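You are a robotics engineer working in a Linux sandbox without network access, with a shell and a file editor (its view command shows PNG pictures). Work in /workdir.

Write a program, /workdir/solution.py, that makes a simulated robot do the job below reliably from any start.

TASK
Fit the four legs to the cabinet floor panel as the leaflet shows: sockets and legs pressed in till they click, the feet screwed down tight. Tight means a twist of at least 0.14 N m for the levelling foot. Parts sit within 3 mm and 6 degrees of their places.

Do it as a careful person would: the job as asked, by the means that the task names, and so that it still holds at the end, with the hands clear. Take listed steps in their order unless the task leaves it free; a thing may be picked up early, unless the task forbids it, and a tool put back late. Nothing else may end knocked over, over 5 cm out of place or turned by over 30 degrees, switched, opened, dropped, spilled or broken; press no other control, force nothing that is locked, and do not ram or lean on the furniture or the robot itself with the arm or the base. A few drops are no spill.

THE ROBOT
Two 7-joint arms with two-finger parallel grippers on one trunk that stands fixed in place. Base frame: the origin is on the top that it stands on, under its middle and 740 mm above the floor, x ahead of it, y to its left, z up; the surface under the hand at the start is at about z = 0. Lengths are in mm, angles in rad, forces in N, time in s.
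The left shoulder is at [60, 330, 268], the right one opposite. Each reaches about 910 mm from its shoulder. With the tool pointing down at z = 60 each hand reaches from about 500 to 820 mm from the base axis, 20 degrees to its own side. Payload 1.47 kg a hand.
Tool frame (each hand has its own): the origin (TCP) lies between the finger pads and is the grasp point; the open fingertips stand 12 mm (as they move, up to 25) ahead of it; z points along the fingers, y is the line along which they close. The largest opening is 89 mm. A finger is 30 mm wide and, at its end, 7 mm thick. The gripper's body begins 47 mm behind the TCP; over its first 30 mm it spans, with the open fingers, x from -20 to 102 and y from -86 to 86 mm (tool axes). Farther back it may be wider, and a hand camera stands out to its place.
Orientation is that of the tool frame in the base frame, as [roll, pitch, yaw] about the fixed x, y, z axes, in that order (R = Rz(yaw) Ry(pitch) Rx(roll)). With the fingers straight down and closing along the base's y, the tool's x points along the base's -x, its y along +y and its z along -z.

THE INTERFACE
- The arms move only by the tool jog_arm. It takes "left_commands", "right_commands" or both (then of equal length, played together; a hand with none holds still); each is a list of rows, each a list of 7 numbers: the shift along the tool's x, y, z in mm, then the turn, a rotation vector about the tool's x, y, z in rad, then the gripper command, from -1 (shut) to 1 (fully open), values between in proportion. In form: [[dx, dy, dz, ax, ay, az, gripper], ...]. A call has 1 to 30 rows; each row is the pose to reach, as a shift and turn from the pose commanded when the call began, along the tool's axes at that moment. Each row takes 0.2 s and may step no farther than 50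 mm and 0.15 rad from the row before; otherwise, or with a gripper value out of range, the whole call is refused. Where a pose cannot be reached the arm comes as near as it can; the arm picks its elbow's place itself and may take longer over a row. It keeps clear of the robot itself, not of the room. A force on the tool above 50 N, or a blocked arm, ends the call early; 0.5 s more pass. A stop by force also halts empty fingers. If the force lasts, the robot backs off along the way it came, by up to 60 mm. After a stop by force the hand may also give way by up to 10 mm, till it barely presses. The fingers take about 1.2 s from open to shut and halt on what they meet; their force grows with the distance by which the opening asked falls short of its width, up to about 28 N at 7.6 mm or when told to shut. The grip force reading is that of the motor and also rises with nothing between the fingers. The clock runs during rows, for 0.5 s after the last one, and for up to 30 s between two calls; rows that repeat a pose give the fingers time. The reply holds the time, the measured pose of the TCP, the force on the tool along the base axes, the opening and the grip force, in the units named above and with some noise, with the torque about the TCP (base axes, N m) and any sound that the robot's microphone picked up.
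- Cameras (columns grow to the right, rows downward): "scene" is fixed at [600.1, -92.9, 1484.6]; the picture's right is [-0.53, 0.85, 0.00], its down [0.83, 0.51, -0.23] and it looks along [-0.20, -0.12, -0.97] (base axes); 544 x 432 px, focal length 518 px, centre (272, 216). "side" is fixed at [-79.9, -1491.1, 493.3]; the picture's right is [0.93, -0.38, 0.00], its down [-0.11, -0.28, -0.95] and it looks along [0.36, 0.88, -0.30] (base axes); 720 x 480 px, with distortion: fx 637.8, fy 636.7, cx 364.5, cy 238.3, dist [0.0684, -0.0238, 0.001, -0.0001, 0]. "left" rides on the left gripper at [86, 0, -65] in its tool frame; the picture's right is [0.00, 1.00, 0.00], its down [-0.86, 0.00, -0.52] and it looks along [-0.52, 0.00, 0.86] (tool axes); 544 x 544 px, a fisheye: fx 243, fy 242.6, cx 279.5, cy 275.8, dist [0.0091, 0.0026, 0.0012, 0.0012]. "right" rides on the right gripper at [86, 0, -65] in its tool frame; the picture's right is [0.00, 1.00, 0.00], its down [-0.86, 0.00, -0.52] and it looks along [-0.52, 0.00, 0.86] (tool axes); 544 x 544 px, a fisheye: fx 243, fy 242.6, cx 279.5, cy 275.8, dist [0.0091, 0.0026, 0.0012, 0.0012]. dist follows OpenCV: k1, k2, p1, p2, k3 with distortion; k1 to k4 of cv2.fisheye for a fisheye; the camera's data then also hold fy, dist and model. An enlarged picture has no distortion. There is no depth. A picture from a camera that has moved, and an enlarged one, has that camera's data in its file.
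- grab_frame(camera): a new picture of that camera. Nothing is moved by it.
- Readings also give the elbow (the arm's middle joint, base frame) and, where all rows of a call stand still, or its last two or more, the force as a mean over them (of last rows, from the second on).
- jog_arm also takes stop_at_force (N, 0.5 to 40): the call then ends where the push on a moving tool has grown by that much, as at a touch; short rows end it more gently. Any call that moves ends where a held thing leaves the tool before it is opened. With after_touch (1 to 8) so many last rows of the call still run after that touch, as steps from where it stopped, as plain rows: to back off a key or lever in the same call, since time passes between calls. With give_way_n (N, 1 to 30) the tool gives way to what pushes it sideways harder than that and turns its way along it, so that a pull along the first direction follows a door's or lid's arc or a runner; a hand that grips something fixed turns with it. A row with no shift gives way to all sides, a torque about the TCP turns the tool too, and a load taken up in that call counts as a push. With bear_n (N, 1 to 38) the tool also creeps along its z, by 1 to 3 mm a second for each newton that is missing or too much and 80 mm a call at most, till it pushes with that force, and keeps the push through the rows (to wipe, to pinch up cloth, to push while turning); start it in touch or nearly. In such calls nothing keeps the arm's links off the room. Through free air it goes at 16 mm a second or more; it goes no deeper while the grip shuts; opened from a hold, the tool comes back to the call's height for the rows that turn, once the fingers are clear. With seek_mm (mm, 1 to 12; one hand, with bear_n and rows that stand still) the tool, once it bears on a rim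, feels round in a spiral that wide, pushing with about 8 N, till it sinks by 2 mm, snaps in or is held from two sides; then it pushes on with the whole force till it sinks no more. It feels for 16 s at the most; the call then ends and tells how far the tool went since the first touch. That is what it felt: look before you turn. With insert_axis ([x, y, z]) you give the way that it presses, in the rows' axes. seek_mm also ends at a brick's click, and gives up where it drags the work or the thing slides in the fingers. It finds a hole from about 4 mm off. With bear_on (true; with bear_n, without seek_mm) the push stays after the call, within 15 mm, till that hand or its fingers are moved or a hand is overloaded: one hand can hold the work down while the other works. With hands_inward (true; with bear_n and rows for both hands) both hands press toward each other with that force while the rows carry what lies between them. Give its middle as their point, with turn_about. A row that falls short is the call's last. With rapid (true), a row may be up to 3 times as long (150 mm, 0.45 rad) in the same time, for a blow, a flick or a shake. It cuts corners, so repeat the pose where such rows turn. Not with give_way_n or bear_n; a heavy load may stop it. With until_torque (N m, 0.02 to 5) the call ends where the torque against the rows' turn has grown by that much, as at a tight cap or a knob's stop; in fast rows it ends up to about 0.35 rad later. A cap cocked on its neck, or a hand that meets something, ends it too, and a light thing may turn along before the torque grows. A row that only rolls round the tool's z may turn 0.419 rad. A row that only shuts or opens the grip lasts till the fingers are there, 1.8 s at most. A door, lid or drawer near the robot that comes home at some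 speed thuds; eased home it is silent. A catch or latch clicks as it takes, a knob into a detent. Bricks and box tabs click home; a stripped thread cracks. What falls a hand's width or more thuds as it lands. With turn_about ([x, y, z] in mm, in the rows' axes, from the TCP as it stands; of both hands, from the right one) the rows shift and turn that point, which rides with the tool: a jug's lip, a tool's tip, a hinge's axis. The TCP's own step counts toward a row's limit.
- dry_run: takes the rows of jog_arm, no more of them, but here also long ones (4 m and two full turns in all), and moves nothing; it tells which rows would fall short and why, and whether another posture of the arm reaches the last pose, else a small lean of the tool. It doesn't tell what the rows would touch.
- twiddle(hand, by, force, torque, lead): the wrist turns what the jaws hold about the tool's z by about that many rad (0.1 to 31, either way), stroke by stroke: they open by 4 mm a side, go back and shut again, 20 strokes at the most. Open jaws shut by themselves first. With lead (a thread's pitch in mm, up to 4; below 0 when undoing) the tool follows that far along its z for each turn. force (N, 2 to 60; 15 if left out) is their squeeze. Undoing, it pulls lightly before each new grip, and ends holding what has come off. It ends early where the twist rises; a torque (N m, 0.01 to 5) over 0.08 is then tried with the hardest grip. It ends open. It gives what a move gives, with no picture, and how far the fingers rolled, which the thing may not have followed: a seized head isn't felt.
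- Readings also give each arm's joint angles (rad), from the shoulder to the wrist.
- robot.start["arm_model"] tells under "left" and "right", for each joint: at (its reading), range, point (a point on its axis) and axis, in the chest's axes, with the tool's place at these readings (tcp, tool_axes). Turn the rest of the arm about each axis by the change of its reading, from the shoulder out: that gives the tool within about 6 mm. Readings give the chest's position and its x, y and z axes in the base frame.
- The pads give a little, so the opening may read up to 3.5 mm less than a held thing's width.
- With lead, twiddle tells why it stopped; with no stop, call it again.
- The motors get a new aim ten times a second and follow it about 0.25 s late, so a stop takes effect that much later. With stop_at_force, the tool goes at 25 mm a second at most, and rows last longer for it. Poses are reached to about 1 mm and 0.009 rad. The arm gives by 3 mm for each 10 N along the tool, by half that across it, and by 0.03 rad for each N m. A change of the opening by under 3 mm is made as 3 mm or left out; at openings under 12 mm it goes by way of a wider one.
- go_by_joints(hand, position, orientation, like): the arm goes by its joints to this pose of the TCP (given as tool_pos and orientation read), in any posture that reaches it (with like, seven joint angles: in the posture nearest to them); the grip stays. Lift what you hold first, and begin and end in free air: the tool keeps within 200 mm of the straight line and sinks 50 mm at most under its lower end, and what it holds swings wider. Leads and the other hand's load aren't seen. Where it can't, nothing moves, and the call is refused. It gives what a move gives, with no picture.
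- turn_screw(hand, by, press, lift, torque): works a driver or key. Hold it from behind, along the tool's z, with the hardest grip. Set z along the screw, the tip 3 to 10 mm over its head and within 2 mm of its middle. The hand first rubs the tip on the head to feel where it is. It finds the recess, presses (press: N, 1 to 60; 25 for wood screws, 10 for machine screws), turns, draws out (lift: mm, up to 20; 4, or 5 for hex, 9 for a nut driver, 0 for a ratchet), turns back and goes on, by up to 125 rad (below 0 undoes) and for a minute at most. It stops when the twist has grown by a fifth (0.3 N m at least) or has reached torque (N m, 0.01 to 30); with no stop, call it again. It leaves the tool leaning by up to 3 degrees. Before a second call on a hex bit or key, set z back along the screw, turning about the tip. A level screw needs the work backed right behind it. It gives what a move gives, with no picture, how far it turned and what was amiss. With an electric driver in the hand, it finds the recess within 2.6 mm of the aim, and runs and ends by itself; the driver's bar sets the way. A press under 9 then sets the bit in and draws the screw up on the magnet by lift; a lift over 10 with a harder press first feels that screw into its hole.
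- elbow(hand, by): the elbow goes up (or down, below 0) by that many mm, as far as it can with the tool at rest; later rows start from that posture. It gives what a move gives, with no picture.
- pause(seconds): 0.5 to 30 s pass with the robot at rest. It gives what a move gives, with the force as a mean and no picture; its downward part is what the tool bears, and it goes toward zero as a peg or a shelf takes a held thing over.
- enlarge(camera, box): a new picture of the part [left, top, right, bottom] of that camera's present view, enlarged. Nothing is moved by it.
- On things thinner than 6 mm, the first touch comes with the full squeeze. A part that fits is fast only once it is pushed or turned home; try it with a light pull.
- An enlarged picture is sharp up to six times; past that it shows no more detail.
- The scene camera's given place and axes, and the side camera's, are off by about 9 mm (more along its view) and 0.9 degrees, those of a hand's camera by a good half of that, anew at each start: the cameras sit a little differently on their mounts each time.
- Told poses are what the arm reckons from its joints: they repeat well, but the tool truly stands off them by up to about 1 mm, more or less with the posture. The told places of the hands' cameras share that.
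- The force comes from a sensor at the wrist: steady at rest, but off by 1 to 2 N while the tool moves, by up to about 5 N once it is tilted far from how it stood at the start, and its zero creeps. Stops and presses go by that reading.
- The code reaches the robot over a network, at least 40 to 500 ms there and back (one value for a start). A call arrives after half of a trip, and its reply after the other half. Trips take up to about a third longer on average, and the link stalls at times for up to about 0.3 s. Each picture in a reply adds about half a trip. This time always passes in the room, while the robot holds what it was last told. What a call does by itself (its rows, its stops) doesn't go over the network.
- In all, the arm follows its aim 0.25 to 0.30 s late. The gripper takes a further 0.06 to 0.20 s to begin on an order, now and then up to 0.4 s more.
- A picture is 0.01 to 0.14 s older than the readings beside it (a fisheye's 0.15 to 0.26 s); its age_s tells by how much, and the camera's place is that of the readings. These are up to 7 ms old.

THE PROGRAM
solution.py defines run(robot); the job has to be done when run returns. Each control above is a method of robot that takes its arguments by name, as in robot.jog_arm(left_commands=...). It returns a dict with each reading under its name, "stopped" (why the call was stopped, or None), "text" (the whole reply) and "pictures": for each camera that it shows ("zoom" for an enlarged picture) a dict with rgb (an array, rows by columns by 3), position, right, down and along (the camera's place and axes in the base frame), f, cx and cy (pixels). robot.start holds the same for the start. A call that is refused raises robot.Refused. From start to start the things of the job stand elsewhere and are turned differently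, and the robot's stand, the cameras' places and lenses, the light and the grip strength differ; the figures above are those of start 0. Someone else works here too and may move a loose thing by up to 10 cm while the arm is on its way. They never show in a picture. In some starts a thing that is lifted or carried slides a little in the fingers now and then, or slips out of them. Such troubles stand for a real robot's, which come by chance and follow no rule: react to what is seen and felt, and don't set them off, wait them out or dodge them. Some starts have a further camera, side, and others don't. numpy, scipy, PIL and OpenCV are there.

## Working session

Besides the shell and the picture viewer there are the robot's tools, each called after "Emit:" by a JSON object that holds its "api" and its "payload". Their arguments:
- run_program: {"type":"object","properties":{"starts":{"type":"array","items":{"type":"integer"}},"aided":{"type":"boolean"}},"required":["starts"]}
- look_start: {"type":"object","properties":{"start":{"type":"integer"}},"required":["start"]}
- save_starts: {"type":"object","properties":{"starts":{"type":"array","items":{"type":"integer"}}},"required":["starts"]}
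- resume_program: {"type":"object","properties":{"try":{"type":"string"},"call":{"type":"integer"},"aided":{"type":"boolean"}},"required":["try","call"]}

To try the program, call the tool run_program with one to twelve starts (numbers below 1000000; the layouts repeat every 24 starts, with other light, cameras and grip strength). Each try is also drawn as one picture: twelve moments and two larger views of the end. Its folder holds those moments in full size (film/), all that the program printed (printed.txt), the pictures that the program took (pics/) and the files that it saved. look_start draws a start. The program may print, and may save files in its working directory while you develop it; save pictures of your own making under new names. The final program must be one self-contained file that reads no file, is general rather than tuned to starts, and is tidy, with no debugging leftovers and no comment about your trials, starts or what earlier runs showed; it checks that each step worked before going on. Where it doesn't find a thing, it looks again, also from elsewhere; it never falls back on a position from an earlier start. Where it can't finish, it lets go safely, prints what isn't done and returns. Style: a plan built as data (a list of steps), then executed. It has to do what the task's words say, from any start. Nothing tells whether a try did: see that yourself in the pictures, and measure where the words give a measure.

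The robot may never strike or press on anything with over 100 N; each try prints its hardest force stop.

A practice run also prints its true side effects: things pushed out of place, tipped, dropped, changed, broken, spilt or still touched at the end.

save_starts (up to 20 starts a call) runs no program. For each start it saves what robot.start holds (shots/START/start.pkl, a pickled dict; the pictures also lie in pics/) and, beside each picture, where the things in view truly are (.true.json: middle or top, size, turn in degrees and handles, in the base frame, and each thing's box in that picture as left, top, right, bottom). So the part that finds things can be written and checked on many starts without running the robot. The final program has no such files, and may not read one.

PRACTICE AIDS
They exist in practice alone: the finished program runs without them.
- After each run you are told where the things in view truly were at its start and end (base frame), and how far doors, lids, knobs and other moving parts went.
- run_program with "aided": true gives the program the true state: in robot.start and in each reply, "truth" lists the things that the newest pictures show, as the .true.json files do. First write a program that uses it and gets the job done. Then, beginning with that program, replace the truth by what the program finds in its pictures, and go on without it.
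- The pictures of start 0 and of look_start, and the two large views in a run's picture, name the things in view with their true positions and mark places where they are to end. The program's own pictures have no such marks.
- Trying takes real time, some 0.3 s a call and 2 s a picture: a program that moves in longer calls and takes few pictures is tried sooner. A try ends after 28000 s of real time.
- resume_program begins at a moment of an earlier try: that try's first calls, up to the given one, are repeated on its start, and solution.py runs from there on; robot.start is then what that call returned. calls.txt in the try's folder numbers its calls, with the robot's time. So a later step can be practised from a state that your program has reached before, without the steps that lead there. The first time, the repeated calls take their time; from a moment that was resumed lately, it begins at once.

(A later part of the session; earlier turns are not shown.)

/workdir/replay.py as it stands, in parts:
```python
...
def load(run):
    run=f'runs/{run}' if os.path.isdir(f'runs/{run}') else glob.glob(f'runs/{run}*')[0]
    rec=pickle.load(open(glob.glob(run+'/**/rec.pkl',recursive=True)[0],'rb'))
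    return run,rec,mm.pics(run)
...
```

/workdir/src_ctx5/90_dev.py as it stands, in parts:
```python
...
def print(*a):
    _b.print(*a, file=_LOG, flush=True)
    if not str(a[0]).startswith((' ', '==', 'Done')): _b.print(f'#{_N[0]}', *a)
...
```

```bash
cd /workdir; sed -n 300,561p src/60_job.py; cat src/90_dev.py
```

```text
            if transfer.grasp is None:
                self.roll_closer(transfer)
                continue
            self.take(transfer)
            if transfer.spot is None:
                return transfer
            self.put_down(transfer.place)
        raise Setback(f'no {kind} has come to lie handy')

    def check_hold(self, picture):
        """See how the load sits between the fingers."""
        hand, part, grasp = self.load
        self.confirm_load(hand)
        view = self.close_view(hand, picture)
        held, support, hits = find_hold(view, part.shape, grasp.pose, -self.rig.pose(hand)[2, :3])
        if part.kind == 'leg':
            end_for_end = pose_of(part.shape[-1][1] * UP, (0, np.pi, 0))
            turned, turned_support, turned_hits = refine_hold(view, part.shape, grasp.pose @ end_for_end)
            if turned_support > support + 0.15 and turned_hits > 15:
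                self.load = Load(hand, part, grasp._replace(pose=turned))
                raise Setback('the leg is held the wrong way round')
        if support > 0.45 and hits > 15:
            self.load = Load(hand, part, grasp._replace(pose=held))

    def aim(self, hole):
        """Look at hole and load; returns the tool's pose that holds the part upright there, its end at height 0."""
        rig, hand = self.rig, self.load.hand
        picture = rig.picture(hand)
        self.check_hold(picture)
        if not self.follow_panel(self.view(hand, picture)):
            raise Setback('the panel is not where it was')
        pose = upright(rig.pose(hand) @ self.load.grasp.pose, UP)
        pose[:3, 3] = self.scene.hole_pose(hole)[:3, 3]
        return pose @ inverse(self.load.grasp.pose)

    def insert(self, place, hole):
        """Lower the load into a hole, feeling for it where need be."""
        rig, (hand, part, _) = self.rig, self.load
        entry = ENTRY[part.kind]

        def depth():
            self.confirm_load(hand)
            return entry - (rig.pose(hand) @ self.load.grasp.pose)[2, 3]

        for _ in range(4):
            self.travel(hand, place.high)
            goal = self.aim(hole)
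            if length(goal[:2, 3] - place.pose[:2, 3]) < 20 and length(turn_of(inverse(goal) @ place.pose)) < 0.2:
                rig.move(hand, shifted(goal, (entry + 35) * UP), stride=10)
                if not rig.move(hand, shifted(goal, (entry + 5) * UP), stop_at_force=TOUCH)['stopped']:
                    rig.move(hand, shifted(goal, (entry + 4) * UP))
                    rig.move(hand, shifted(goal, (SEAT[part.kind] - 3) * UP), stride=3, stop_at_force=TOUCH)
                if -4 < depth() < 5:
                    rig.bear(hand, 10, rows=8)
                if -4 < depth() < 5:
                    rig.bear(hand, 10 if part.kind == 'foot' else PUSH, seek_mm=5)
                if depth() > 5:
                    return
                self.confirm(hand, rig.shift(hand, 50 * UP, stride=48))
            place = self.planner.hole_station(hand, part.kind, hole, self.load.grasp)
            if not place:
                break
        raise Setback(f'the {part.kind} does not go into hole {hole + 1}')

    def press(self, hand, clicks):
        """Press down till there is a further click; tells whether there was."""
        for force in (0.7 * PUSH, PUSH, PUSH):
            if self.rig.clicks == clicks:
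                self.rig.bear(hand, force, rows=15)
        return self.rig.clicks > clicks

    def screw(self, hand, hole):
        """Turn the foot between the fingers stroke by stroke; tells whether it got tight."""
        rig = self.rig
        start, stroke = self.planner.stroke(hand, hole, rig.joints(hand))
        place, turned = rig.pose(hand)[:3, 3], 0.0
        lowest = SEAT['foot'] + grasp_of(Part('foot', 0, np.eye(4)), 0.0).pose[2, 3]
        self.release(hand)
        while turned < MOST_TURN:
            self.confirm(hand, rig.roll(hand, start))
            pose = rig.pose(hand)
            goal = upright(pose, -UP)
            goal[:3, 3] = *place[:2], max(place[2] - turned * THREAD_PITCH / (2 * np.pi), lowest)
            if length(goal[:3, 3] - pose[:3, 3]) > 2.5 or length(pose[:2, 2]) > 0.045:
                self.confirm(hand, rig.move(hand, goal))
            stroke = max(stroke, SHORT_STROKE)
            reply = rig.call('twiddle', hand=hand, by=stroke, force=20, torque=TIGHT, lead=THREAD_PITCH)
            rig.openings[hand] = max(rig.width(hand), GRIPS['foot'][0][0] + 12)
            turned += max(reply.get('fingers rolled', stroke), SHORT_STROKE)
            if reply['stopped'] and 'no room' not in reply['stopped']:
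                return 'rose to the torque' in reply['stopped']
            if reply['stopped']:
                rig.grip(hand, rig.openings[hand])
                start, stroke = self.planner.stroke(hand, hole, rig.joints(hand))
                start, stroke = start + MIRROR[hand][1] * stroke / 4, stroke / 2
        return False

    def fasten_again(self, kind, hole):
        """Press a part that stands in its hole home from above, or screw it down."""
        rig, planner = self.rig, self.planner
        grasp = grasp_of(Part(kind, 0, np.eye(4)), 0.0)
        places = [(planner.hole_station(hand, kind, hole, grasp), hand) for hand in HANDS]
        if not any(place for place, _ in places):
            raise Setback(f'no hand reaches hole {hole + 1} from above')
        place, hand = min((option for option in places if option[0]), key=lambda option: option[0].cost)
        self.go_empty(hand, place.high)
        rig.shift(hand, 35 * UP)
        if not self.follow_panel(self.look(hand)):
            raise Setback('the panel is not where it was')
        goal = place.pose.copy()
        goal[:2, 3] = self.scene.hole_pose(hole)[:2, 3]
        rig.openings[hand] = {'socket': 30.0, 'leg': 13.0, 'foot': OPEN}[kind]
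        rig.move(hand, shifted(goal, place.back), stride=5)
        rig.move(hand, shifted(goal, 4 * UP), stop_at_force=TOUCH)
        return hand, self.screw(hand, hole) if kind == 'foot' else self.press(hand, rig.clicks)

    def inspect(self, hand, kind, hole):
        """Look at a part that was just put into a hole; returns how far it stands over its seat, or None if unclear."""
        scene = self.scene
        self.rig.grip(hand, OPEN)
        picture = self.rig.picture(hand)
        view = self.view(hand, picture)
        self.follow_panel(view)
        error, support = seat_error(self.close_view(hand, picture), scene, hole)
        scene.fitted[hole].remove(kind)
        if support > 0.5 or not PartFinder(view, scene).is_gone(Part(kind, 0, scene.hole_pose(hole, SEAT[kind]))):
            scene.fitted[hole].append(kind)
        self.notice(view)
        if kind not in scene.fitted[hole]:
            raise Setback(f'the {kind} has not stayed in hole {hole + 1}')
        return error if support > 0.5 else None

    # The steps

    def survey(self):
        """Turn each hand once round to find the bench, the leaflet and the panel; then park the arms."""
        rig, planner = self.rig, self.planner
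        self.map_room()
        for hand in HANDS:
            rise = planner.rise_to_turn(hand)
            if rise is not None:
                self.confirm(hand, rig.shift(hand, rise * UP))
                for last_joint in np.array([2.35, 0.8, -0.8, -2.35]) * np.copysign(1, rig.joints(hand)[6]):
                    self.confirm(hand, rig.roll(hand, last_joint))
                    self.early_views.append(self.look(hand))
        self.map_room()
        planner.choose_parking()
        for hand in sorted(HANDS, key=lambda hand: -length(rig.pose(hand)[:3, 3] - shoulder(OTHER[hand]))):
            self.park(hand)
        self.early_views.append(self.look('scene'))
        self.map_room()

    def calibrate(self, hand):
        """Find how a hand's camera sits on its mount, by looking at the panel from all sides."""
        scene = self.scene
        holes = apply(scene.panel, HOLES)
        middle, nearest = holes.mean(0), holes[np.argmin(length(holes - shoulder(hand)))]
        target = middle + (nearest - middle) * np.clip((length((middle - shoulder(hand))[:2]) - 430) / 200, 0, 1)
        views = []
        for quarter, heights in enumerate(((150, 190), (220, 260)) * 2):
            station = self.planner.viewpoint(hand, target, heights, quarter * np.pi / 2 + np.array([-0.3, 0, 0.3]))
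            if station:
                self.go_empty(hand, station.low)
                views.append(self.look(hand))
                views[-1].hide(views[-1].hull(scene.leaflet_corners()))
        if not views:
            raise Setback(f'the {hand} hand does not get to see the panel')
        mount, panel, support, hits = calibrate(views, scene)
        if support < 0.55 or hits < 120:
            self.early_views = self.early_views[-8:] + views + [self.look('scene')]
            self.map_room()
            raise Setback(f'the {hand} camera does not find the edges of the panel')
        self.mounts[hand], scene.panel = mount, panel
        self.early_views += views
        for view in self.early_views:
            view.mount(self.mounts[view.camera])
        scene.leaflet = find_leaflet(self.early_views, scene)[0]

    def find_parts(self):
        while self.early_views:
            view = self.early_views.pop()
            if view.camera in HANDS:
                view.hide(view.hull(self.scene.leaflet_corners()))
                self.notice(view)
        self.search(SHAPES)

    def fit(self, kind, hole):
        """Bring a part to a hole, make it fast, and see that it sits at its height."""
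        rig, scene = self.rig, self.scene
        self.recover()
        again = kind in scene.fitted[hole]
        if again:
            hand, fast = self.fasten_again(kind, hole)
        else:
            transfer = self.fetch(kind, hole)
            hand, clicks = transfer.hand, rig.clicks
            self.insert(transfer.place, hole)
            scene.fitted[hole].append(kind)
            fast = self.screw(hand, hole) if kind == 'foot' else self.press(hand, clicks)
        self.let_go(hand, 95 * UP)
        error = self.inspect(hand, kind, hole)
        if error is not None and error > 2.5:
            raise Setback(f'the {kind} stands {error:.0f} mm over its seat in hole {hole + 1}')
        # A part that was home already gives no second click.
        if not fast and not (again and kind != 'foot' and error is not None and error < 1.5):
            raise Setback(f'the {kind} in hole {hole + 1} is not fast')

    def clear_hands(self):
        for hand in sorted(HANDS, key=self.is_parked):
            self.park(hand)

    def recover(self):
        """After a setback, put down whatever is in the hand."""
        if self.load:
            place = self.planner.refuge(*self.load)
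            if not place:
                raise Setback(f'there is no place for the {self.load.part.kind}')
            self.put_down(place)

    def give_up(self):
        """Lower what is still in the hand till it touches, let go of it, and take the hands away."""
        if self.load:
            hand = self.load.hand
            self.rig.shift(hand, -self.rig.pose(hand)[2, 3] * UP, stop_at_force=TOUCH)
            self.let_go(hand, HOVER * UP)
        self.clear_hands()


Step = namedtuple('Step', 'text action arguments')
PLAN = [
    Step('find the panel', Job.survey, ()),
    *(Step(f'calibrate the {hand} camera', Job.calibrate, (hand,)) for hand in HANDS),
    Step('find the parts', Job.find_parts, ()),
    *(Step(f'press in socket {hole + 1}', Job.fit, ('socket', hole)) for hole in range(len(HOLES))),
    *(Step(f'press in leg {hole + 1}', Job.fit, ('leg', hole)) for hole in range(len(HOLES))),
    *(Step(f'screw down foot {hole + 1}', Job.fit, ('foot', hole)) for hole in range(len(HOLES))),
    Step('take the hands away', Job.clear_hands, ()),
]
STAND_DOWN = [Step('put down the load', Job.recover, ()), Step('let go', Job.give_up, ())]
ATTEMPTS = 10


def carry_out(job, step):
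    """Try a step till it works; tells whether it did."""
    for _ in range(ATTEMPTS):
        try:
            step.action(job, *step.arguments)
            return True
        except (Setback, ValueError, cv2.error) as setback:
            print(f'{step.text}: {setback}')
    return False


def run(robot):
    job = Job(robot)
    for number, step in enumerate(PLAN):
        if not carry_out(job, step):
            for last_step in STAND_DOWN:
                carry_out(job, last_step)
            print('Not done:', '; '.join(step.text for step in PLAN[number:]))
            return
        print('Done:', step.text)
# ---- development logging only
import time as _time
np.set_printoptions(suppress=True, linewidth=220, precision=2)
_T0 = _time.time()
import builtins as _b
_LOG = open('log.txt', 'w')
def print(*a):
    _b.print(*a, file=_LOG, flush=True)
    if not str(a[0]).startswith((' ', '==', 'Done')): _b.print(f'#{_N[0]}', *a)
_N = [0, 0]
_KIND = {'corner socket': 'socket', 'threaded leg': 'leg', 'levelling foot': 'foot'}
_TRUTH = [None]
_call = Rig.call
def _logged(self, name, **k):
    t = _time.time(); _N[0] += 1
    hand = k.get('hand') or ('left' if 'left_commands' in k else 'right' if 'right_commands' in k else None)
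    try:
        r = _call(self, name, **k)
    except Setback as e:
        print(f'  #{_N[0]} {name} REFUSED', e, k); raise
    if 'truth' in r: _TRUTH[0] = r['truth']
    if name == 'grab_frame':
        _N[1] += 1; print(f'  #{_N[0]} pic {_N[1]} {k["camera"]}')
    elif hand:
        o = {a: b for a, b in k.items() if a in ('stop_at_force', 'bear_n', 'seek_mm', 'by', 'torque')}
        p = self.pose(hand)
        line = f'  #{_N[0]} t{r["t"]:.0f} {name[:3]} {hand[0]} {p[:3,3].round(1)} tilt{np.degrees(np.arccos(np.clip(-p[2,2],-1,1))):.0f} w{self.width(hand)} F{r[hand+"_force"]} {o or ""}'
        if name == 'twiddle': line += f' q{self.joints(hand)}'
        if name == 'go_by_joints':
            line += f' q{self.joints(hand)} dq{np.abs(self.joints(hand)-k["like"]).max():.2f} dp{length(p[:3,3]-k["position"]):.1f}'
        for key in r:
            if key in ('heard', 'fingers rolled', 'strokes') or 'since the first' in key: line += f' {key[-14:]}={r[key]}'
        if r['stopped']: line += ' STOP ' + str(r['stopped'])[:130].replace('the force on the tool changed by as much as was asked', 'touch').split('; the commanded')[0]
        print(line)
    elif r.get('heard'): print('  heard', r['heard'])
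    return r
Rig.call = _logged
def _wrap(owner, name, show):
    f = owner[name] if isinstance(owner, dict) else getattr(owner, name)
    def g(*a, **k):
        t = _time.time(); r = f(*a, **k); s = show(r, *a, **k)
        if s: print(f'    {name} ({_time.time()-t:.1f}s)', s)
        return r
    if isinstance(owner, dict): owner[name] = g
    else: setattr(owner, name, g)
def _flat(p): return f'({p[0,3]:.1f},{p[1,3]:.1f},{np.degrees(yaw_of(p)):.1f})'
def _part(p):
    s = f'{p.kind[0]}{p.rest}({p.middle[0]:.0f},{p.middle[1]:.0f}' + ('' if p.standing else f',{np.degrees(yaw_of(p.pose)):.0f}') + f')r{p.distance:.0f}'
    things = [t for t in _TRUTH[0] or [] if t['name'] in _KIND]
    if things:
        t = min(things, key=lambda t: length(p.middle[:2] - t['centre'][:2]))
        s += f'e{length(p.middle[:2] - t["centre"][:2]):.1f}' + ('' if _KIND[t['name']] == p.kind else '!!')
    return s
_G = globals()
_wrap(Job, 'map_room', lambda r, j: f'bench{_flat(j.scene.bench)} panel{_flat(j.scene.panel)} leaflet{_flat(j.scene.leaflet)}')
_wrap(_G, 'calibrate', lambda r, v, s: f'{len(v)} views mount {r[0][:3]} {np.degrees(r[0][3:])} panel{_flat(r[1])} sup {r[2]:.2f} hits {r[3]:.0f}')
_wrap(_G, 'refine_panel', lambda r, v, s, p, sp: f'{_flat(r[0])} moved {length(apply(r[0],HOLES)-apply(p,HOLES)).max():.1f} sup {r[1]:.2f} hits {r[2]:.0f}')
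_wrap(_G, 'find_hold', lambda r, v, s, h, d: f'end {h[:3,3]} d {r[0][:3,3]-h[:3,3]} tilt {np.degrees(turn_of(r[0]@inverse(h))[1]):.1f} sup {r[1]:.2f} hits {r[2]:.0f}')
_wrap(_G, 'seat_error', lambda r, *a: f'{r[0]:.1f} sup {r[1]:.2f}')
_wrap(PartFinder, 'search', lambda r, *a: ' '.join(map(_part, r[0])))
_wrap(Job, 'notice', lambda r, j, v: f' | loose {"".join(sorted(p.kind[0] for p in j.scene.loose))} doubts {len(j.doubts)}')
_wrap(Planner, 'stroke', lambda r, p, h, k, j: f'{r[0]:.1f} {r[1]:.1f}' if (j == p.rig.joints(h)).all() else '')
_wrap(Job, 'visit', lambda r, j, p, *a: f'{p.round()}')
_wrap(Planner, 'transfer', lambda r, p, k, h: f'{r.hand} {_part(r.part)} angle {np.degrees(r.grasp.angle) if r.grasp else 999:.0f} open {r.opening} cost {r.cost:.1f} hole {p.scene.hole_pose(h)[:2,3]} spot {None if r.spot is None else r.spot[:3,3]}')
_carry = carry_out
def carry_out(job, step):
    print(f'== {step.text} (call {_N[0]}, real {_time.time()-_T0:.0f}s)')
    return _carry(job, step)

import pickle as _pickle
_REC = []
_pic = Rig.picture
def _picture(self, camera):
    p = _pic(self, camera); j = _JOB[0]; sc = j.scene
    _REC.append(dict(n=_N[1], call=_N[0], camera=camera, picture={k: v for k, v in p.items() if k != 'rgb'}, truth=_TRUTH[0],
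        readings={k: v for k, v in self.readings.items() if k.startswith(('left_', 'right_'))}, offsets={h: self.offsets[h].copy() for h in HANDS}, mounts=dict(j.mounts),
        bench=sc.bench, leaflet=sc.leaflet, panel=sc.panel, fitted=[list(f) for f in sc.fitted], clutter=list(sc.clutter),
        loose=[(q.kind, q.rest, q.pose, q.distance) for q in sc.loose],
        load=j.load and (j.load.hand, j.load.part.kind, tuple(j.load.grasp))))
    _pickle.dump(_REC, open('rec.pkl', 'wb'))
    return p
Rig.picture = _picture
_JOB = []
_init = Job.__init__
def _job(self, robot):
    _JOB.append(self); _init(self, robot)
Job.__init__ = _job
```

```bash
cd /workdir; cat lg.sh; grep -n "^==" runs/023_start68/log.txt | tail -6; ./lg.sh 023_start68 385 425 230
```

```text
#!/bin/bash
f=$(ls runs/$1/log.txt runs/$1/printed.txt 2>/dev/null | head -1)
awk -v a="$2" -v b="$3" '{ if (match($0,/^  #[0-9]+ /)) n=substr($0,4,RLENGTH-4)+0; if (n>=a && n<=b) print }' $f | grep -v "${5:-refine_panel}" | sed 's/ q\[[^]]*\] dq/ dq/; s/the force on the tool/F/' | cut -c1-${4:-200}
329:== press in leg 4 (call 232, real 387s)
359:== screw down foot 1 (call 253, real 416s)
410:== screw down foot 2 (call 295, real 531s)
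462:== screw down foot 3 (call 338, real 649s)
512:== screw down foot 4 (call 378, real 764s)
563:== take the hands away (call 420, real 886s)
  #385 t832 jog l [499.6 579.  139.1] tilt0 w56.1 F[-0.3, -0.4, -0.3] 
  #386 t833 go_ l [347.5 500.7 220.9] tilt0 w56.1 F[-0.6, 0.3, 0.2]  dq0.00 dp1.2
  #388 pic 54 left
    find_hold (0.0s) end [ 0.04  0.   38.7 ] d [ 0.62  0.22 -0.13] tilt 0.9 sup 0.81 hits 36
  #389 t835 jog l [347.3 499.5 201.2] tilt1 w56.1 F[-0.7, -0.1, 0.5] 
  #390 t837 jog l [347.8 499.6 172.5] tilt1 w56.1 F[-0.5, -0.1, 0.0] {'stop_at_force': 5.0}
  #391 t838 jog l [347.6 499.7 169.7] tilt1 w56.1 F[-0.5, -0.3, 0.1] 
  #392 t840 jog l [347.4 499.9 148.7] tilt1 w56.1 F[-1.0, 0.0, 1.0] {'stop_at_force': 5.0} STOP stopped in row 10 (left hand): touch
    stroke (0.0s) 1.8 2.0
  #393 t842 jog l [347.4 499.9 148.6] tilt1 w72.0 F[-0.9, 0.2, 0.3] 
  #394 t843 jog l [347.1 499.8 148.6] tilt1 w72.0 F[-0.3, -0.1, 0.5] 
  #395 t851 twi l [347.8 500.6 148.1] tilt1 w70.8 F[-0.6, -0.2, 0.2] {'by': 2.0, 'torque': 0.22} q[-0.26 -0.35 -0.28  2.62 -0.11  0.87 -0.16] fingers rolled=2.007 strokes=2
  #396 t853 jog l [348.7 500.5 148.3] tilt1 w70.8 F[-0.8, -0.1, 0.4] 
  #397 t861 twi l [347.7 500.7 147.3] tilt1 w70.8 F[-0.7, -0.3, 0.2] {'by': 2.0, 'torque': 0.22} q[-0.25 -0.35 -0.28  2.62 -0.12  0.87 -0.19] fingers rolled=2.007 strokes=2
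  #398 t864 jog l [347.8 500.5 146.6] tilt1 w70.8 F[-0.7, 0.1, 0.3] 
  #399 t872 twi l [348.6 500.6 146.1] tilt1 w70.5 F[-0.7, -0.5, -0.1] {'by': 2.0, 'torque': 0.22} q[-0.25 -0.35 -0.28  2.62 -0.11  0.87 -0.21] fingers rolled=2.007 strokes=2
  #400 t874 jog l [348.8 500.  146.2] tilt1 w70.5 F[-0.1, 0.1, -0.1] 
  #401 t882 twi l [347.3 500.5 145.6] tilt1 w70.5 F[-0.7, -0.3, 0.3] {'by': 2.0, 'torque': 0.22} q[-0.26 -0.35 -0.28  2.62 -0.11  0.87 -0.2 ] fingers rolled=2.007 strokes=2
  #402 t884 jog l [347.  500.1 146.3] tilt1 w70.5 F[-0.2, 0.0, 0.0] 
  #403 t892 twi l [348.1 500.1 145.5] tilt1 w69.9 F[-0.4, 0.0, -0.1] {'by': 2.0, 'torque': 0.22} q[-0.26 -0.35 -0.27  2.62 -0.12  0.87 -0.2 ] fingers rolled=2.007 strokes=2
  #404 t894 jog l [347.4 499.8 144.6] tilt1 w69.9 F[-0.9, -0.2, -0.4] 
  #405 t902 twi l [347.7 500.5 144.5] tilt1 w69.9 F[-0.6, -0.3, 0.2] {'by': 2.0, 'torque': 0.22} q[-0.26 -0.34 -0.27  2.63 -0.12  0.87 -0.2 ] fingers rolled=2.007 strokes=2
  #406 t904 jog l [348.  500.7 144.4] tilt1 w69.9 F[-1.2, -0.3, 0.1] 
  #407 t912 twi l [347.8 500.5 143.8] tilt1 w69.9 F[-0.8, -0.1, -0.1] {'by': 2.0, 'torque': 0.22} q[-0.26 -0.34 -0.28  2.63 -0.11  0.86 -0.21] fingers rolled=2.007 strokes=2
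  #408 t914 jog l [348.3 500.5 143.7] tilt1 w69.9 F[-0.7, -0.4, 0.2] 
  #409 t922 twi l [346.3 498.9 142.8] tilt1 w70.5 F[-0.8, -0.1, 0.4] {'by': 2.0, 'torque': 0.22} q[-0.26 -0.35 -0.28  2.63 -0.11  0.86 -0.2 ] fingers rolled=2.007 strokes=2
  #410 t924 jog l [346.7 498.4 142.6] tilt1 w70.5 F[-0.9, -0.3, 0.3] 
  #411 t933 twi l [345.1 498.4 142.7] tilt1 w70.5 F[-0.5, -0.2, 0.1] {'by': 2.0, 'torque': 0.22} q[-0.26 -0.35 -0.28  2.63 -0.12  0.87 -0.2 ] fingers rolled=2.007 strokes=2
  #412 t935 jog l [345.4 498.3 142.3] tilt1 w70.5 F[-0.8, -0.6, 0.1] 
  #413 t935 jog l [347.  500.1 139.9] tilt0 w70.5 F[-0.7, -0.3, 0.2] 
  #414 t950 twi l [346.  498.1 140.3] tilt1 w70.5 F[-0.3, 0.0, 0.0] {'by': 2.0, 'torque': 0.22} q[-0.53 -0.34  0.01  2.65 -0.01  0.84  1.48] fingers rolled=0.716 strokes=2 STOP the twist at the wrist rose to the torque asked for
  #415 t951 jog l [345.3 498.1 234.7] tilt1 w70.5 F[-0.7, -0.2, -0.2] 
  #416 t952 jog l [345.8 498.3 235.2] tilt1 w88.8 F[-0.7, -0.3, -0.1] 
  #418 pic 55 left
  #420 pic 56 scene
    seat_error (0.0s) -1.0 sup 0.60
    notice (0.1s)  | loose  doubts 8
Done: screw down foot 4
== take the hands away (call 420, real 886s)
  #421 t957 go_ l [ 77.6 580.7 312.5] tilt0 w88.8 F[-0.6, -0.2, 0.2]  dq0.02 dp1.2
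Done: take the hands away
```

```bash
cd /workdir; cat solution.py | head -40; cat runs/024_start68/printed.txt | head -40; ls runs/023_start68 runs/023_start68/film
```

```text
import numpy as np
def run(robot):
    def panel():
        r=robot.grab_frame(camera='scene')
        return [(t['centre'],t['yaw']) for t in r.get('truth',[]) if 'panel' in t['name']]
    print(robot.start['left_moment'],robot.start['left_joint angles'],panel())
    r=robot.jog_arm(left_commands=[[0,0,0,0,0,0,-1]]); print('shut',r['left_gripper_width'],r['left_force'],r['left_moment'])
    for i in range(16):
        r=robot.jog_arm(left_commands=[[0,0,0.012*k,0,0,0.025*k,-1] for k in (1,2)]+[[0,0,0.024,0,0,0.05,-1]]*2)
        print(i,r['left_joint angles'][6],r['left_gripper_width'],r['left_force'],r['left_moment'],r['stopped'],r.get('heard'),panel() if abs(r['left_moment'][2])>0.08 else '')
        if abs(r['left_moment'][2])>0.6: break
    r=robot.jog_arm(left_commands=[[0,0,0,0,0,0,0.6]]); print('open',r['left_moment'],panel())
[0.03, -0.11, -0.01] [-0.565, -0.332, 0.035, 2.642, 0.012, 0.838, 1.702] [([376.0, 304.0, 9.0], 125.0)]
shut 57.3 [-5.1, -4.1, 3.1] [-0.13, 0.07, -0.02]
0 1.655 57.3 [-5.6, -3.6, 3.0] [0.0, 0.07, 0.01] None None 
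1 1.606 57.3 [-5.4, -3.9, 3.2] [-0.01, 0.04, 0.01] None None 
2 1.559 57.3 [-4.8, -4.4, 3.1] [-0.01, 0.09, 0.01] None None 
3 1.518 57.3 [-5.0, -3.9, 3.3] [-0.03, 0.09, 0.01] None None 
4 1.466 57.3 [-3.4, -2.7, 2.0] [-0.03, -0.01, 0.01] None None 
5 1.421 57.3 [-3.1, -3.3, 2.1] [0.0, 0.04, 0.0] None None 
6 1.377 57.3 [-3.2, -2.8, 2.0] [-0.09, 0.02, 0.0] None None 
7 1.326 57.3 [-2.7, -1.4, 1.5] [0.05, -0.03, 0.01] None None 
8 1.283 57.3 [-3.5, -1.5, 1.5] [0.11, -0.09, 0.01] None None 
9 1.229 57.3 [-3.4, -3.0, 2.0] [-0.03, 0.05, 0.05] None None 
10 1.183 57.3 [-3.1, -3.9, 2.0] [-0.01, 0.03, 0.04] None None 
11 1.138 57.3 [-3.2, -4.4, 1.5] [0.06, -0.13, 0.04] None None 
12 1.089 57.3 [-3.3, -3.6, 2.2] [0.02, 0.05, 0.05] None None 
13 1.047 57.3 [-3.7, -3.0, 2.0] [-0.02, 0.01, 0.04] None None 
14 0.998 57.3 [-3.5, -3.1, 2.1] [-0.07, 0.01, 0.04] None None 
15 0.951 57.3 [-3.4, -3.5, 2.1] [-0.03, 0.01, 0.05] None None 
open [0.01, -0.13, -0.02] [([377.0, 305.0, 9.0], 125.0)]
runs/023_start68:
calls.txt
film
film.png
log.txt
pics
printed.txt
rec.pkl
solution.py

runs/023_start68/film:
00_0s.png
01_35s.png
02_66s.png
03_117s.png
04_165s.png
05_234s.png
06_327s.png
07_456s.png
08_637s.png
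09_758s.png
10_892s.png
11_957s.png
```

```bash
cd /workdir; grep -n "refine_panel\|^==" runs/023_start68/log.txt | sed -n 40,100p; ./lg.sh 023_start68 376 390 230 XXX; python3 - <<'E'
import pickle
rec=pickle.load(open('runs/023_start68/rec.pkl','rb'))
for r in rec[-8:]:
    print(r['n'],r['call'],r['camera'],[(t['centre'],t['yaw']) for t in r['truth'] or [] if 'panel' in t['name']])
E
```

```text
365:    refine_panel (0.1s) (407.9,314.5,134.0) moved 1.1 sup 0.83 hits 278
376:    refine_panel (0.0s) (408.4,314.6,134.1) moved 0.6 sup 0.84 hits 256
406:    refine_panel (0.1s) (408.4,314.9,134.0) moved 0.6 sup 0.85 hits 422
410:== screw down foot 2 (call 295, real 531s)
416:    refine_panel (0.1s) (407.8,315.8,133.9) moved 1.2 sup 0.88 hits 254
427:    refine_panel (0.1s) (408.0,314.3,133.9) moved 1.6 sup 0.85 hits 489
458:    refine_panel (0.1s) (407.8,314.6,133.9) moved 0.5 sup 0.82 hits 326
462:== screw down foot 3 (call 338, real 649s)
466:    refine_panel (0.1s) (406.8,313.3,133.9) moved 1.7 sup 0.93 hits 105
476:    refine_panel (0.1s) (407.4,314.4,133.9) moved 1.4 sup 0.86 hits 284
507:    refine_panel (0.1s) (407.5,314.7,133.9) moved 0.5 sup 0.84 hits 576
512:== screw down foot 4 (call 378, real 764s)
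516:    refine_panel (0.1s) (407.4,314.2,133.9) moved 0.5 sup 0.78 hits 218
526:    refine_panel (0.1s) (407.9,314.6,133.9) moved 0.8 sup 0.91 hits 290
557:    refine_panel (0.1s) (410.5,315.0,135.3) moved 7.4 sup 0.17 hits 103
559:    refine_panel (0.1s) (375.7,305.8,124.8) moved 8.6 sup 0.85 hits 547
563:== take the hands away (call 420, real 886s)
  #376 t819 jog l [590.1 247.9 236.3] tilt0 w88.5 F[-0.7, -0.3, 0.1] 
  #378 pic 52 left
    refine_panel (0.1s) (407.5,314.7,133.9) moved 0.5 sup 0.84 hits 576
    seat_error (0.0s) -1.4 sup 0.59
    search (0.0s) f0(499,578)r489e0.7
    notice (0.1s)  | loose f doubts 8
Done: screw down foot 3
== screw down foot 4 (call 378, real 764s)
    transfer (0.1s) left f0(499,579)r288e0.9 angle 0 open 77.0 cost 0.7 hole [347.5  499.78] spot None
  #379 t822 go_ l [499.  580.4 137.9] tilt0 w88.5 F[-0.3, 0.3, 0.4]  dq0.02 dp1.9
  #381 pic 53 left
    refine_panel (0.1s) (407.4,314.2,133.9) moved 0.5 sup 0.78 hits 218
    search (0.0s) f0(500,579)r215e1.1
    notice (0.1s)  | loose f doubts 8
  #382 t825 jog l [499.6 578.2  98.5] tilt0 w76.5 F[-0.7, 0.0, 0.4] 
  #383 t828 jog l [499.7 579.1  38.7] tilt0 w76.5 F[-0.8, 0.0, 0.6] {'stop_at_force': 6.0}
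  #384 t830 jog l [499.5 579.   39. ] tilt0 w56.1 F[-0.8, -0.1, 0.6] 
  #385 t832 jog l [499.6 579.  139.1] tilt0 w56.1 F[-0.3, -0.4, -0.3] 
  #386 t833 go_ l [347.5 500.7 220.9] tilt0 w56.1 F[-0.6, 0.3, 0.2]  dq0.00 dp1.2
  #388 pic 54 left
    find_hold (0.0s) end [ 0.04  0.   38.7 ] d [ 0.62  0.22 -0.13] tilt 0.9 sup 0.81 hits 36
    refine_panel (0.1s) (407.9,314.6,133.9) moved 0.8 sup 0.91 hits 290
  #389 t835 jog l [347.3 499.5 201.2] tilt1 w56.1 F[-0.7, -0.1, 0.5] 
  #390 t837 jog l [347.8 499.6 172.5] tilt1 w56.1 F[-0.5, -0.1, 0.0] {'stop_at_force': 5.0}
49 338 left [([408.0, 314.0, 9.0], 134.0)]
50 341 left [([408.0, 314.0, 9.0], 134.0)]
51 348 left [([408.0, 314.0, 9.0], 134.0)]
52 378 left [([408.0, 314.0, 9.0], 134.0)]
53 381 left [([408.0, 314.0, 9.0], 134.0)]
54 388 left [([408.0, 314.0, 9.0], 134.0)]
55 418 left [([376.0, 305.0, 9.0], 125.0)]
56 420 scene [([376.0, 305.0, 9.0], 125.0)]
```

View /workdir/runs/023_start68/film/10_892s.png

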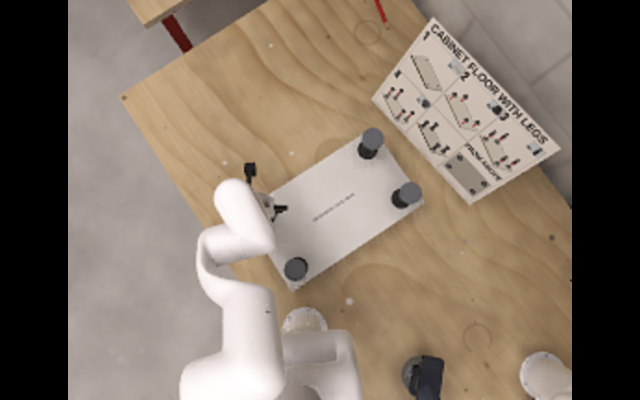

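```bash
cd /workdir; sed -n 392,416p runs/023_start68/calls.txt | cut -c1-330
```

```text
392 840.5 s jog_arm
393 841.6 s jog_arm
394 843.0 s jog_arm
395 851.2 s twiddle
396 853.1 s jog_arm
397 861.3 s twiddle
398 863.5 s jog_arm
399 871.6 s twiddle
400 873.6 s jog_arm
401 881.7 s twiddle
402 883.7 s jog_arm
403 891.8 s twiddle
404 893.8 s jog_arm
405 901.9 s twiddle
406 903.9 s jog_arm
407 912.1 s twiddle
408 914.2 s jog_arm
409 922.5 s twiddle
410 924.5 s jog_arm
411 932.6 s twiddle
412 934.6 s jog_arm
413 935.4 s jog_arm
414 949.7 s twiddle
415 950.7 s jog_arm
416 952.0 s jog_arm
```

```bash
cd /workdir; cat > solution.py <<'E'
import numpy as np
def run(robot):
    def panel():
        r=robot.grab_frame(camera='scene')
        return [(t['name'][:5],t['centre'],t['yaw']) for t in r.get('truth',[]) if 'panel' in t['name'] or 'foot' in t['name']]
    r=robot.start
    print(r['left_moment'],r['left_joint angles'],panel())
    for i in range(10):
        r=robot.twiddle(hand='left',by=2.0,force=20,torque=0.22,lead=3.0)
        print(i,r['text'] if i in (0,8) else '',r['left_tool_pos'],r['left_joint angles'],r['left_gripper_width'],r['left_force'],r['left_moment'],r['stopped'],r.get('heard'),panel())
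        if r['stopped']: break
        g=2*r['left_gripper_width']/89-1
        turn=-(1.8-r['left_joint angles'][6])
        r=robot.jog_arm(left_commands=[[0,0,0,0,0,turn*k/7,g] for k in range(1,8)])
        print('  back',r['left_tool_pos'],r['left_joint angles'],r['left_force'],r['stopped'],panel()[:1])
E
```

```text
(no output)
```

Emit:
{"api": "resume_program", "payload": {"try": "runs/023_start68", "call": 394, "aided": true}}

```text
start 68: the program ran to its end; ended at 952 s after 39 calls; force stops 0; side effects: none; picture: runs/025_start68/film.png
truly, at the start (base frame, mm): cabinet floor panel middle [409.0, 314.0, 9.0], turned 134.0 degrees; corner socket middle [614.0, 512.0, 22.0], turned -68.0 degrees; threaded leg middle [689.0, 342.0, 16.0], turned -127.0 degrees; levelling foot middle [500.0, 578.0, 20.0], turned -160.0 degrees; corner socket middle [90.0, -47.0, 22.0], turned 112.0 degrees; threaded leg middle [182.0, 77.0, 16.0], turned 32.0 degrees; levelling foot middle [404.0, -148.0, 20.0], turned 80.0 degrees; corner socket middle [584.0, 417.0, 22.0], turned -125.0 degrees; threaded leg middle [817.0, 411.0, 16.0], turned 123.0 degrees; levelling foot middle [721.0, 568.0, 20.0], turned 104.0 degrees; corner socket middle [59.0, 92.0, 22.0], turned -35.0 degrees; threaded leg middle [228.0, -77.0, 16.0], turned 64.0 degrees; levelling foot middle [374.0, -28.0, 20.0], turned -71.0 degrees; leaflet middle [693.0, 36.0, 133.0], turned -128.0 degrees
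truly, at the end (base frame, mm): cabinet floor panel middle [408.0, 314.0, 9.0], turned 134.0 degrees; corner socket middle [348.0, 499.0, 28.0], turned -59.0 degrees; threaded leg middle [591.0, 246.0, 76.0], turned 35.0 degrees; levelling foot middle [348.0, 499.0, 121.0], turned -172.0 degrees; corner socket middle [468.0, 129.0, 28.0], turned 137.0 degrees; threaded leg middle [226.0, 381.0, 76.0], turned -40.0 degrees; levelling foot middle [468.0, 129.0, 121.0], turned 119.0 degrees; corner socket middle [591.0, 246.0, 28.0], turned -153.0 degrees; threaded leg middle [348.0, 499.0, 76.0], turned 41.0 degrees; levelling foot middle [591.0, 246.0, 121.0], turned 42.0 degrees; corner socket middle [226.0, 381.0, 28.0], turned -97.0 degrees; threaded leg middle [468.0, 129.0, 76.0], turned -44.0 degrees; levelling foot middle [226.0, 381.0, 121.0], turned -40.0 degrees; tape measure middle [338.0, -427.0, 17.0], turned -110.0 degrees
ne [('cabin', [408.0, 314.0, 9.0], 134.0), ('level', [348.0, 499.0, 123.0], 114.0), ('level', [468.0, 129.0, 121.0], 119.0), ('level', [591.0, 246.0, 121.0], 42.0), ('level', [226.0, 381.0, 121.0], -40.0)]
  back [348.5, 499.7, 143.8] [-0.56, -0.33, 0.021, 2.632, 0.026, 0.852, 1.688] [-0.6, 0.3, 0.3] None [('cabin', [408.0, 314.0, 9.0], 134.0)]
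7  [348.2, 499.7, 143.0] [-0.26, -0.342, -0.279, 2.632, -0.106, 0.852, -0.211] 69.9 [-0.7, 0.1, -0.1] [-0.02, -0.12, -0.02] None None [('cabin', [408.0, 314.0, 9.0], 134.0), ('level', [348.0, 499.0, 122.0], 0.0), ('level', [468.0, 129.0, 121.0], 119.0), ('level', [591.0, 246.0, 121.0], 42.0), ('level', [226.0, 381.0, 121.0], -40.0)]
  back [348.6, 498.9, 142.4] [-0.562, -0.33, 0.028, 2.635, 0.021, 0.845, 1.705] [-0.7, -0.6, 0.4] None [('cabin', [408.0, 314.0, 9.0], 134.0)]
8 t: 934.1
left_tool_pos: [348.2, 499.1, 141.9]
left_orientation: [3.126, 0.005, 0.255]
left_force: [-0.8, 0.1, 0.1]
left_mean force: [-0.68, -0.39, 0.15]
left_moment: [-0.03, -0.13, -0.02]
left_gripper_width: 70.5
left_grasp_force: 0.1
left_joint angles: [-0.264, -0.342, -0.276, 2.637, -0.105, 0.846, -0.199]
left_elbow: [7.0, 331.1, 561.0]
right_tool_pos: [305.8, -280.3, 313.0]
right_orientation: [-3.138, -0.002, 0.203]
right_force: [-0.8, -0.5, -0.4]
right_mean force: [-0.81, -0.4, -0.32]
right_moment: [0.06, -0.14, 0.01]
right_gripper_width: 88.5
right_grasp_force: 0.0
right_joint angles: [0.195, -0.798, 0.0, 2.45, 0.003, 1.489, -0.007]
right_elbow: [-110.1, -364.2, 510.2]
chest position: [-0.1, 0.0, 267.9]
chest axes: [[1.0, 0.0, 0.0], [0.0, 1.0, 0.0], [0.0, 0.0, 1.0]]
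fingers rolled: 2.007
strokes: 2 [348.2, 499.1, 141.9] [-0.264, -0.342, -0.276, 2.637, -0.105, 0.846, -0.199] 70.5 [-0.8, 0.1, 0.1] [-0.03, -0.13, -0.02] None None [('cabin', [408.0, 314.0, 9.0], 134.0), ('level', [348.0, 499.0, 121.0], -115.0), ('level', [468.0, 129.0, 121.0], 119.0), ('level', [591.0, 246.0, 121.0], 42.0), ('level', [226.0, 381.0, 121.0], -40.0)]
  back [348.6, 499.1, 141.9] [-0.562, -0.328, 0.026, 2.635, 0.026, 0.843, 1.702] [-0.4, 0.0, 0.2] None [('cabin', [408.0, 314.0, 9.0], 134.0)]
9  [348.3, 499.1, 141.7] [-0.536, -0.323, 0.002, 2.632, 0.01, 0.85, 1.546] 70.8 [-0.7, -0.3, 0.3] [0.05, -0.12, -0.02] the twist at the wrist rose to the torque asked for None [('cabin', [408.0, 314.0, 9.0], 134.0), ('level', [348.0, 499.0, 121.0], -172.0), ('level', [468.0, 129.0, 121.0], 119.0), ('level', [591.0, 246.0, 121.0], 42.0), ('level', [226.0, 381.0, 121.0], -40.0)]
```

```bash
cd /workdir; cat > solution.py <<'E'
import numpy as np
def run(robot):
    def panel():
        r=robot.grab_frame(camera='scene')
        return [(t['name'][:5],t['centre'],t['yaw']) for t in r.get('truth',[]) if 'panel' in t['name'] or 'foot' in t['name']]
    r=robot.start
    print(r['left_tool_pos'],r['left_moment'],r['left_joint angles'],panel())
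E
./lg.sh 022_start44 380 440 200 | grep -A60 "foot 4" | grep "twi\|refine\|==" ; grep -n "refine_panel" runs/022_start44/log.txt | tail -12
```

```text
== screw down foot 4 (call 390, real 905s)
  #407 t902 twi l [347.6 500.3 148.1] tilt1 w70.5 F[0.0, 0.0, -0.1] {'by': 2.0, 'torque': 0.25} q[-0.24 -0.37 -0.31  2.64 -0.12  0.86  0.27] fingers rolled=2.007 strokes=2
  #409 t912 twi l [348.1 500.4 147.9] tilt1 w70.8 F[-0.3, 0.2, -0.1] {'by': 2.0, 'torque': 0.25} q[-0.24 -0.37 -0.31  2.64 -0.11  0.85  0.19] fingers rolled=2.007 strokes=2
  #411 t922 twi l [347.2 500.3 147.2] tilt1 w70.5 F[-0.3, 0.2, -0.1] {'by': 2.0, 'torque': 0.25} q[-0.26 -0.37 -0.29  2.64 -0.1   0.86  0.19] fingers rolled=2.007 strokes=2
  #413 t933 twi l [348.1 500.7 146.6] tilt1 w70.5 F[0.1, 0.2, -0.2] {'by': 2.0, 'torque': 0.25} q[-0.27 -0.36 -0.27  2.64 -0.1   0.85  0.2 ] fingers rolled=2.007 strokes=2
  #415 t943 twi l [347.3 500.7 146.1] tilt1 w69.9 F[-0.1, 0.2, 0.2] {'by': 2.0, 'torque': 0.25} q[-0.28 -0.36 -0.27  2.64 -0.09  0.85  0.19] fingers rolled=2.007 strokes=2
  #417 t954 twi l [348.4 501.7 145.5] tilt2 w69.9 F[-0.3, 0.1, 0.0] {'by': 2.0, 'torque': 0.25} q[-0.29 -0.35 -0.26  2.64 -0.08  0.85  0.19] fingers rolled=2.007 strokes=2
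  #419 t964 twi l [347.8 500.7 144.9] tilt1 w69.9 F[0.1, 0.3, 0.2] {'by': 2.0, 'torque': 0.25} q[-0.3  -0.36 -0.25  2.64 -0.09  0.84  0.21] fingers rolled=2.007 strokes=2
  #421 t974 twi l [347.8 500.3 144.6] tilt2 w70.5 F[0.0, 0.3, 0.0] {'by': 2.0, 'torque': 0.25} q[-0.3  -0.36 -0.26  2.64 -0.07  0.84  0.18] fingers rolled=2.007 strokes=2
  #423 t985 twi l [348.2 499.7 144.4] tilt2 w70.5 F[-0.4, 0.1, 0.0] {'by': 2.0, 'torque': 0.25} q[-0.31 -0.35 -0.24  2.64 -0.07  0.84  0.2 ] fingers rolled=2.007 strokes=2
  #425 t1005 twi l [346.7 499.8 143.6] tilt2 w69.9 F[-0.1, 0.4, -0.1] {'by': 2.0, 'torque': 0.25} q[-0.5  -0.34 -0.05  2.64  0.02  0.84  1.36] fingers rolled=1.012 strokes=2 STOP the twist at the wris
== take the hands away (call 431, real 1051s)
398:    refine_panel (0.1s) (408.3,313.8,133.8) moved 1.6 sup 0.86 hits 275
428:    refine_panel (0.1s) (408.6,313.9,133.7) moved 0.4 sup 0.83 hits 413
439:    refine_panel (0.1s) (409.5,315.8,133.7) moved 2.1 sup 0.91 hits 281
450:    refine_panel (0.1s) (409.1,314.6,133.7) moved 1.3 sup 0.84 hits 509
480:    refine_panel (0.0s) (409.0,314.7,133.7) moved 0.1 sup 0.83 hits 355
488:    refine_panel (0.1s) (406.5,314.3,133.7) moved 2.7 sup 0.93 hits 108
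498:    refine_panel (0.0s) (408.4,314.6,133.7) moved 2.2 sup 0.90 hits 316
528:    refine_panel (0.1s) (408.5,314.9,133.7) moved 0.4 sup 0.83 hits 307
536:    refine_panel (0.1s) (407.8,314.0,133.7) moved 1.3 sup 0.79 hits 256
546:    refine_panel (0.1s) (407.8,314.0,133.7) moved 0.2 sup 0.87 hits 323
576:    refine_panel (0.1s) (402.3,312.4,132.2) moved 10.6 sup 0.21 hits 118
578:    refine_panel (0.1s) (377.8,306.5,124.9) moved 14.4 sup 0.86 hits 582
```

Emit:
{"api": "resume_program", "payload": {"try": "runs/023_start68", "call": 408, "aided": true}}

```text
start 68: the program ran to its end; ended at 914 s after 1 calls; force stops 0; side effects: none; picture: runs/026_start68/film.png
truly, at the start (base frame, mm): cabinet floor panel middle [409.0, 314.0, 9.0], turned 134.0 degrees; corner socket middle [614.0, 512.0, 22.0], turned -68.0 degrees; threaded leg middle [689.0, 342.0, 16.0], turned -127.0 degrees; levelling foot middle [500.0, 578.0, 20.0], turned -160.0 degrees; corner socket middle [90.0, -47.0, 22.0], turned 112.0 degrees; threaded leg middle [182.0, 77.0, 16.0], turned 32.0 degrees; levelling foot middle [404.0, -148.0, 20.0], turned 80.0 degrees; corner socket middle [584.0, 417.0, 22.0], turned -125.0 degrees; threaded leg middle [817.0, 411.0, 16.0], turned 123.0 degrees; levelling foot middle [721.0, 568.0, 20.0], turned 104.0 degrees; corner socket middle [59.0, 92.0, 22.0], turned -35.0 degrees; threaded leg middle [228.0, -77.0, 16.0], turned 64.0 degrees; levelling foot middle [374.0, -28.0, 20.0], turned -71.0 degrees; leaflet middle [693.0, 36.0, 133.0], turned -128.0 degrees
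truly, at the end (base frame, mm): cabinet floor panel middle [408.0, 314.0, 9.0], turned 134.0 degrees; corner socket middle [348.0, 499.0, 28.0], turned -54.0 degrees; threaded leg middle [591.0, 246.0, 76.0], turned 35.0 degrees; levelling foot middle [348.0, 499.0, 123.0], turned 114.0 degrees; corner socket middle [468.0, 129.0, 28.0], turned 137.0 degrees; threaded leg middle [226.0, 381.0, 76.0], turned -40.0 degrees; levelling foot middle [468.0, 129.0, 121.0], turned 119.0 degrees; corner socket middle [591.0, 246.0, 28.0], turned -153.0 degrees; threaded leg middle [348.0, 499.0, 76.0], turned 59.0 degrees; levelling foot middle [591.0, 246.0, 121.0], turned 42.0 degrees; corner socket middle [226.0, 381.0, 28.0], turned -97.0 degrees; threaded leg middle [468.0, 129.0, 76.0], turned -44.0 degrees; levelling foot middle [226.0, 381.0, 121.0], turned -40.0 degrees; tape measure middle [338.0, -427.0, 17.0], turned -110.0 degrees
[349.0, 499.6, 144.6] [0.05, -0.12, -0.01] [-0.56, -0.332, 0.024, 2.63, 0.024, 0.852, 1.693] [('cabin', [408.0, 314.0, 9.0], 134.0), ('level', [348.0, 499.0, 123.0], 114.0), ('level', [468.0, 129.0, 121.0], 119.0), ('level', [591.0, 246.0, 121.0], 42.0), ('level', [226.0, 381.0, 121.0], -40.0)]
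```

Emit:
{"api": "resume_program", "payload": {"try": "runs/023_start68", "call": 410, "aided": true}}

```text
start 68: the program ran to its end; ended at 925 s after 1 calls; force stops 0; side effects: none; picture: runs/027_start68/film.png
truly, at the start (base frame, mm): cabinet floor panel middle [409.0, 314.0, 9.0], turned 134.0 degrees; corner socket middle [614.0, 512.0, 22.0], turned -68.0 degrees; threaded leg middle [689.0, 342.0, 16.0], turned -127.0 degrees; levelling foot middle [500.0, 578.0, 20.0], turned -160.0 degrees; corner socket middle [90.0, -47.0, 22.0], turned 112.0 degrees; threaded leg middle [182.0, 77.0, 16.0], turned 32.0 degrees; levelling foot middle [404.0, -148.0, 20.0], turned 80.0 degrees; corner socket middle [584.0, 417.0, 22.0], turned -125.0 degrees; threaded leg middle [817.0, 411.0, 16.0], turned 123.0 degrees; levelling foot middle [721.0, 568.0, 20.0], turned 104.0 degrees; corner socket middle [59.0, 92.0, 22.0], turned -35.0 degrees; threaded leg middle [228.0, -77.0, 16.0], turned 64.0 degrees; levelling foot middle [374.0, -28.0, 20.0], turned -71.0 degrees; leaflet middle [693.0, 36.0, 133.0], turned -128.0 degrees
truly, at the end (base frame, mm): cabinet floor panel middle [376.0, 304.0, 9.0], turned 125.0 degrees; corner socket middle [346.0, 497.0, 28.0], turned -63.0 degrees; threaded leg middle [546.0, 209.0, 76.0], turned 26.0 degrees; levelling foot middle [346.0, 497.0, 122.0], turned -3.0 degrees; corner socket middle [406.0, 112.0, 28.0], turned 128.0 degrees; threaded leg middle [206.0, 400.0, 76.0], turned -49.0 degrees; levelling foot middle [406.0, 112.0, 121.0], turned 110.0 degrees; corner socket middle [546.0, 209.0, 28.0], turned -162.0 degrees; threaded leg middle [346.0, 497.0, 76.0], turned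 50.0 degrees; levelling foot middle [546.0, 209.0, 121.0], turned 33.0 degrees; corner socket middle [206.0, 400.0, 28.0], turned -106.0 degrees; threaded leg middle [406.0, 112.0, 76.0], turned -53.0 degrees; levelling foot middle [206.0, 400.0, 121.0], turned -49.0 degrees; tape measure middle [338.0, -427.0, 17.0], turned -110.0 degrees
[347.4, 497.5, 143.5] [0.04, -0.15, -0.01] [-0.562, -0.339, 0.026, 2.639, 0.03, 0.85, 1.689] [('cabin', [376.0, 304.0, 9.0], 125.0), ('level', [346.0, 497.0, 122.0], -3.0), ('level', [406.0, 112.0, 121.0], 110.0), ('level', [546.0, 209.0, 121.0], 33.0), ('level', [206.0, 400.0, 121.0], -49.0)]
```

```bash
cd /workdir; cat > solution.py <<'E'
import numpy as np
def run(robot):
    def panel():
        r=robot.grab_frame(camera='scene')
        return [(t['name'][:5],t['centre'],t['yaw']) for t in r.get('truth',[]) if 'panel' in t['name'] or 'foot' in t['name']][:2]
    for by in (0.5,0.5,0.5,0.5):
        r=robot.twiddle(hand='left',by=by,force=20,torque=0.22,lead=3.0)
        print(r['t'],r['left_tool_pos'],r['left_joint angles'],r['left_gripper_width'],r['left_force'],r['left_moment'],r['stopped'],r.get('heard'),panel())
    robot.grab_frame(camera='left')
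E
```

```text
(no output)
```

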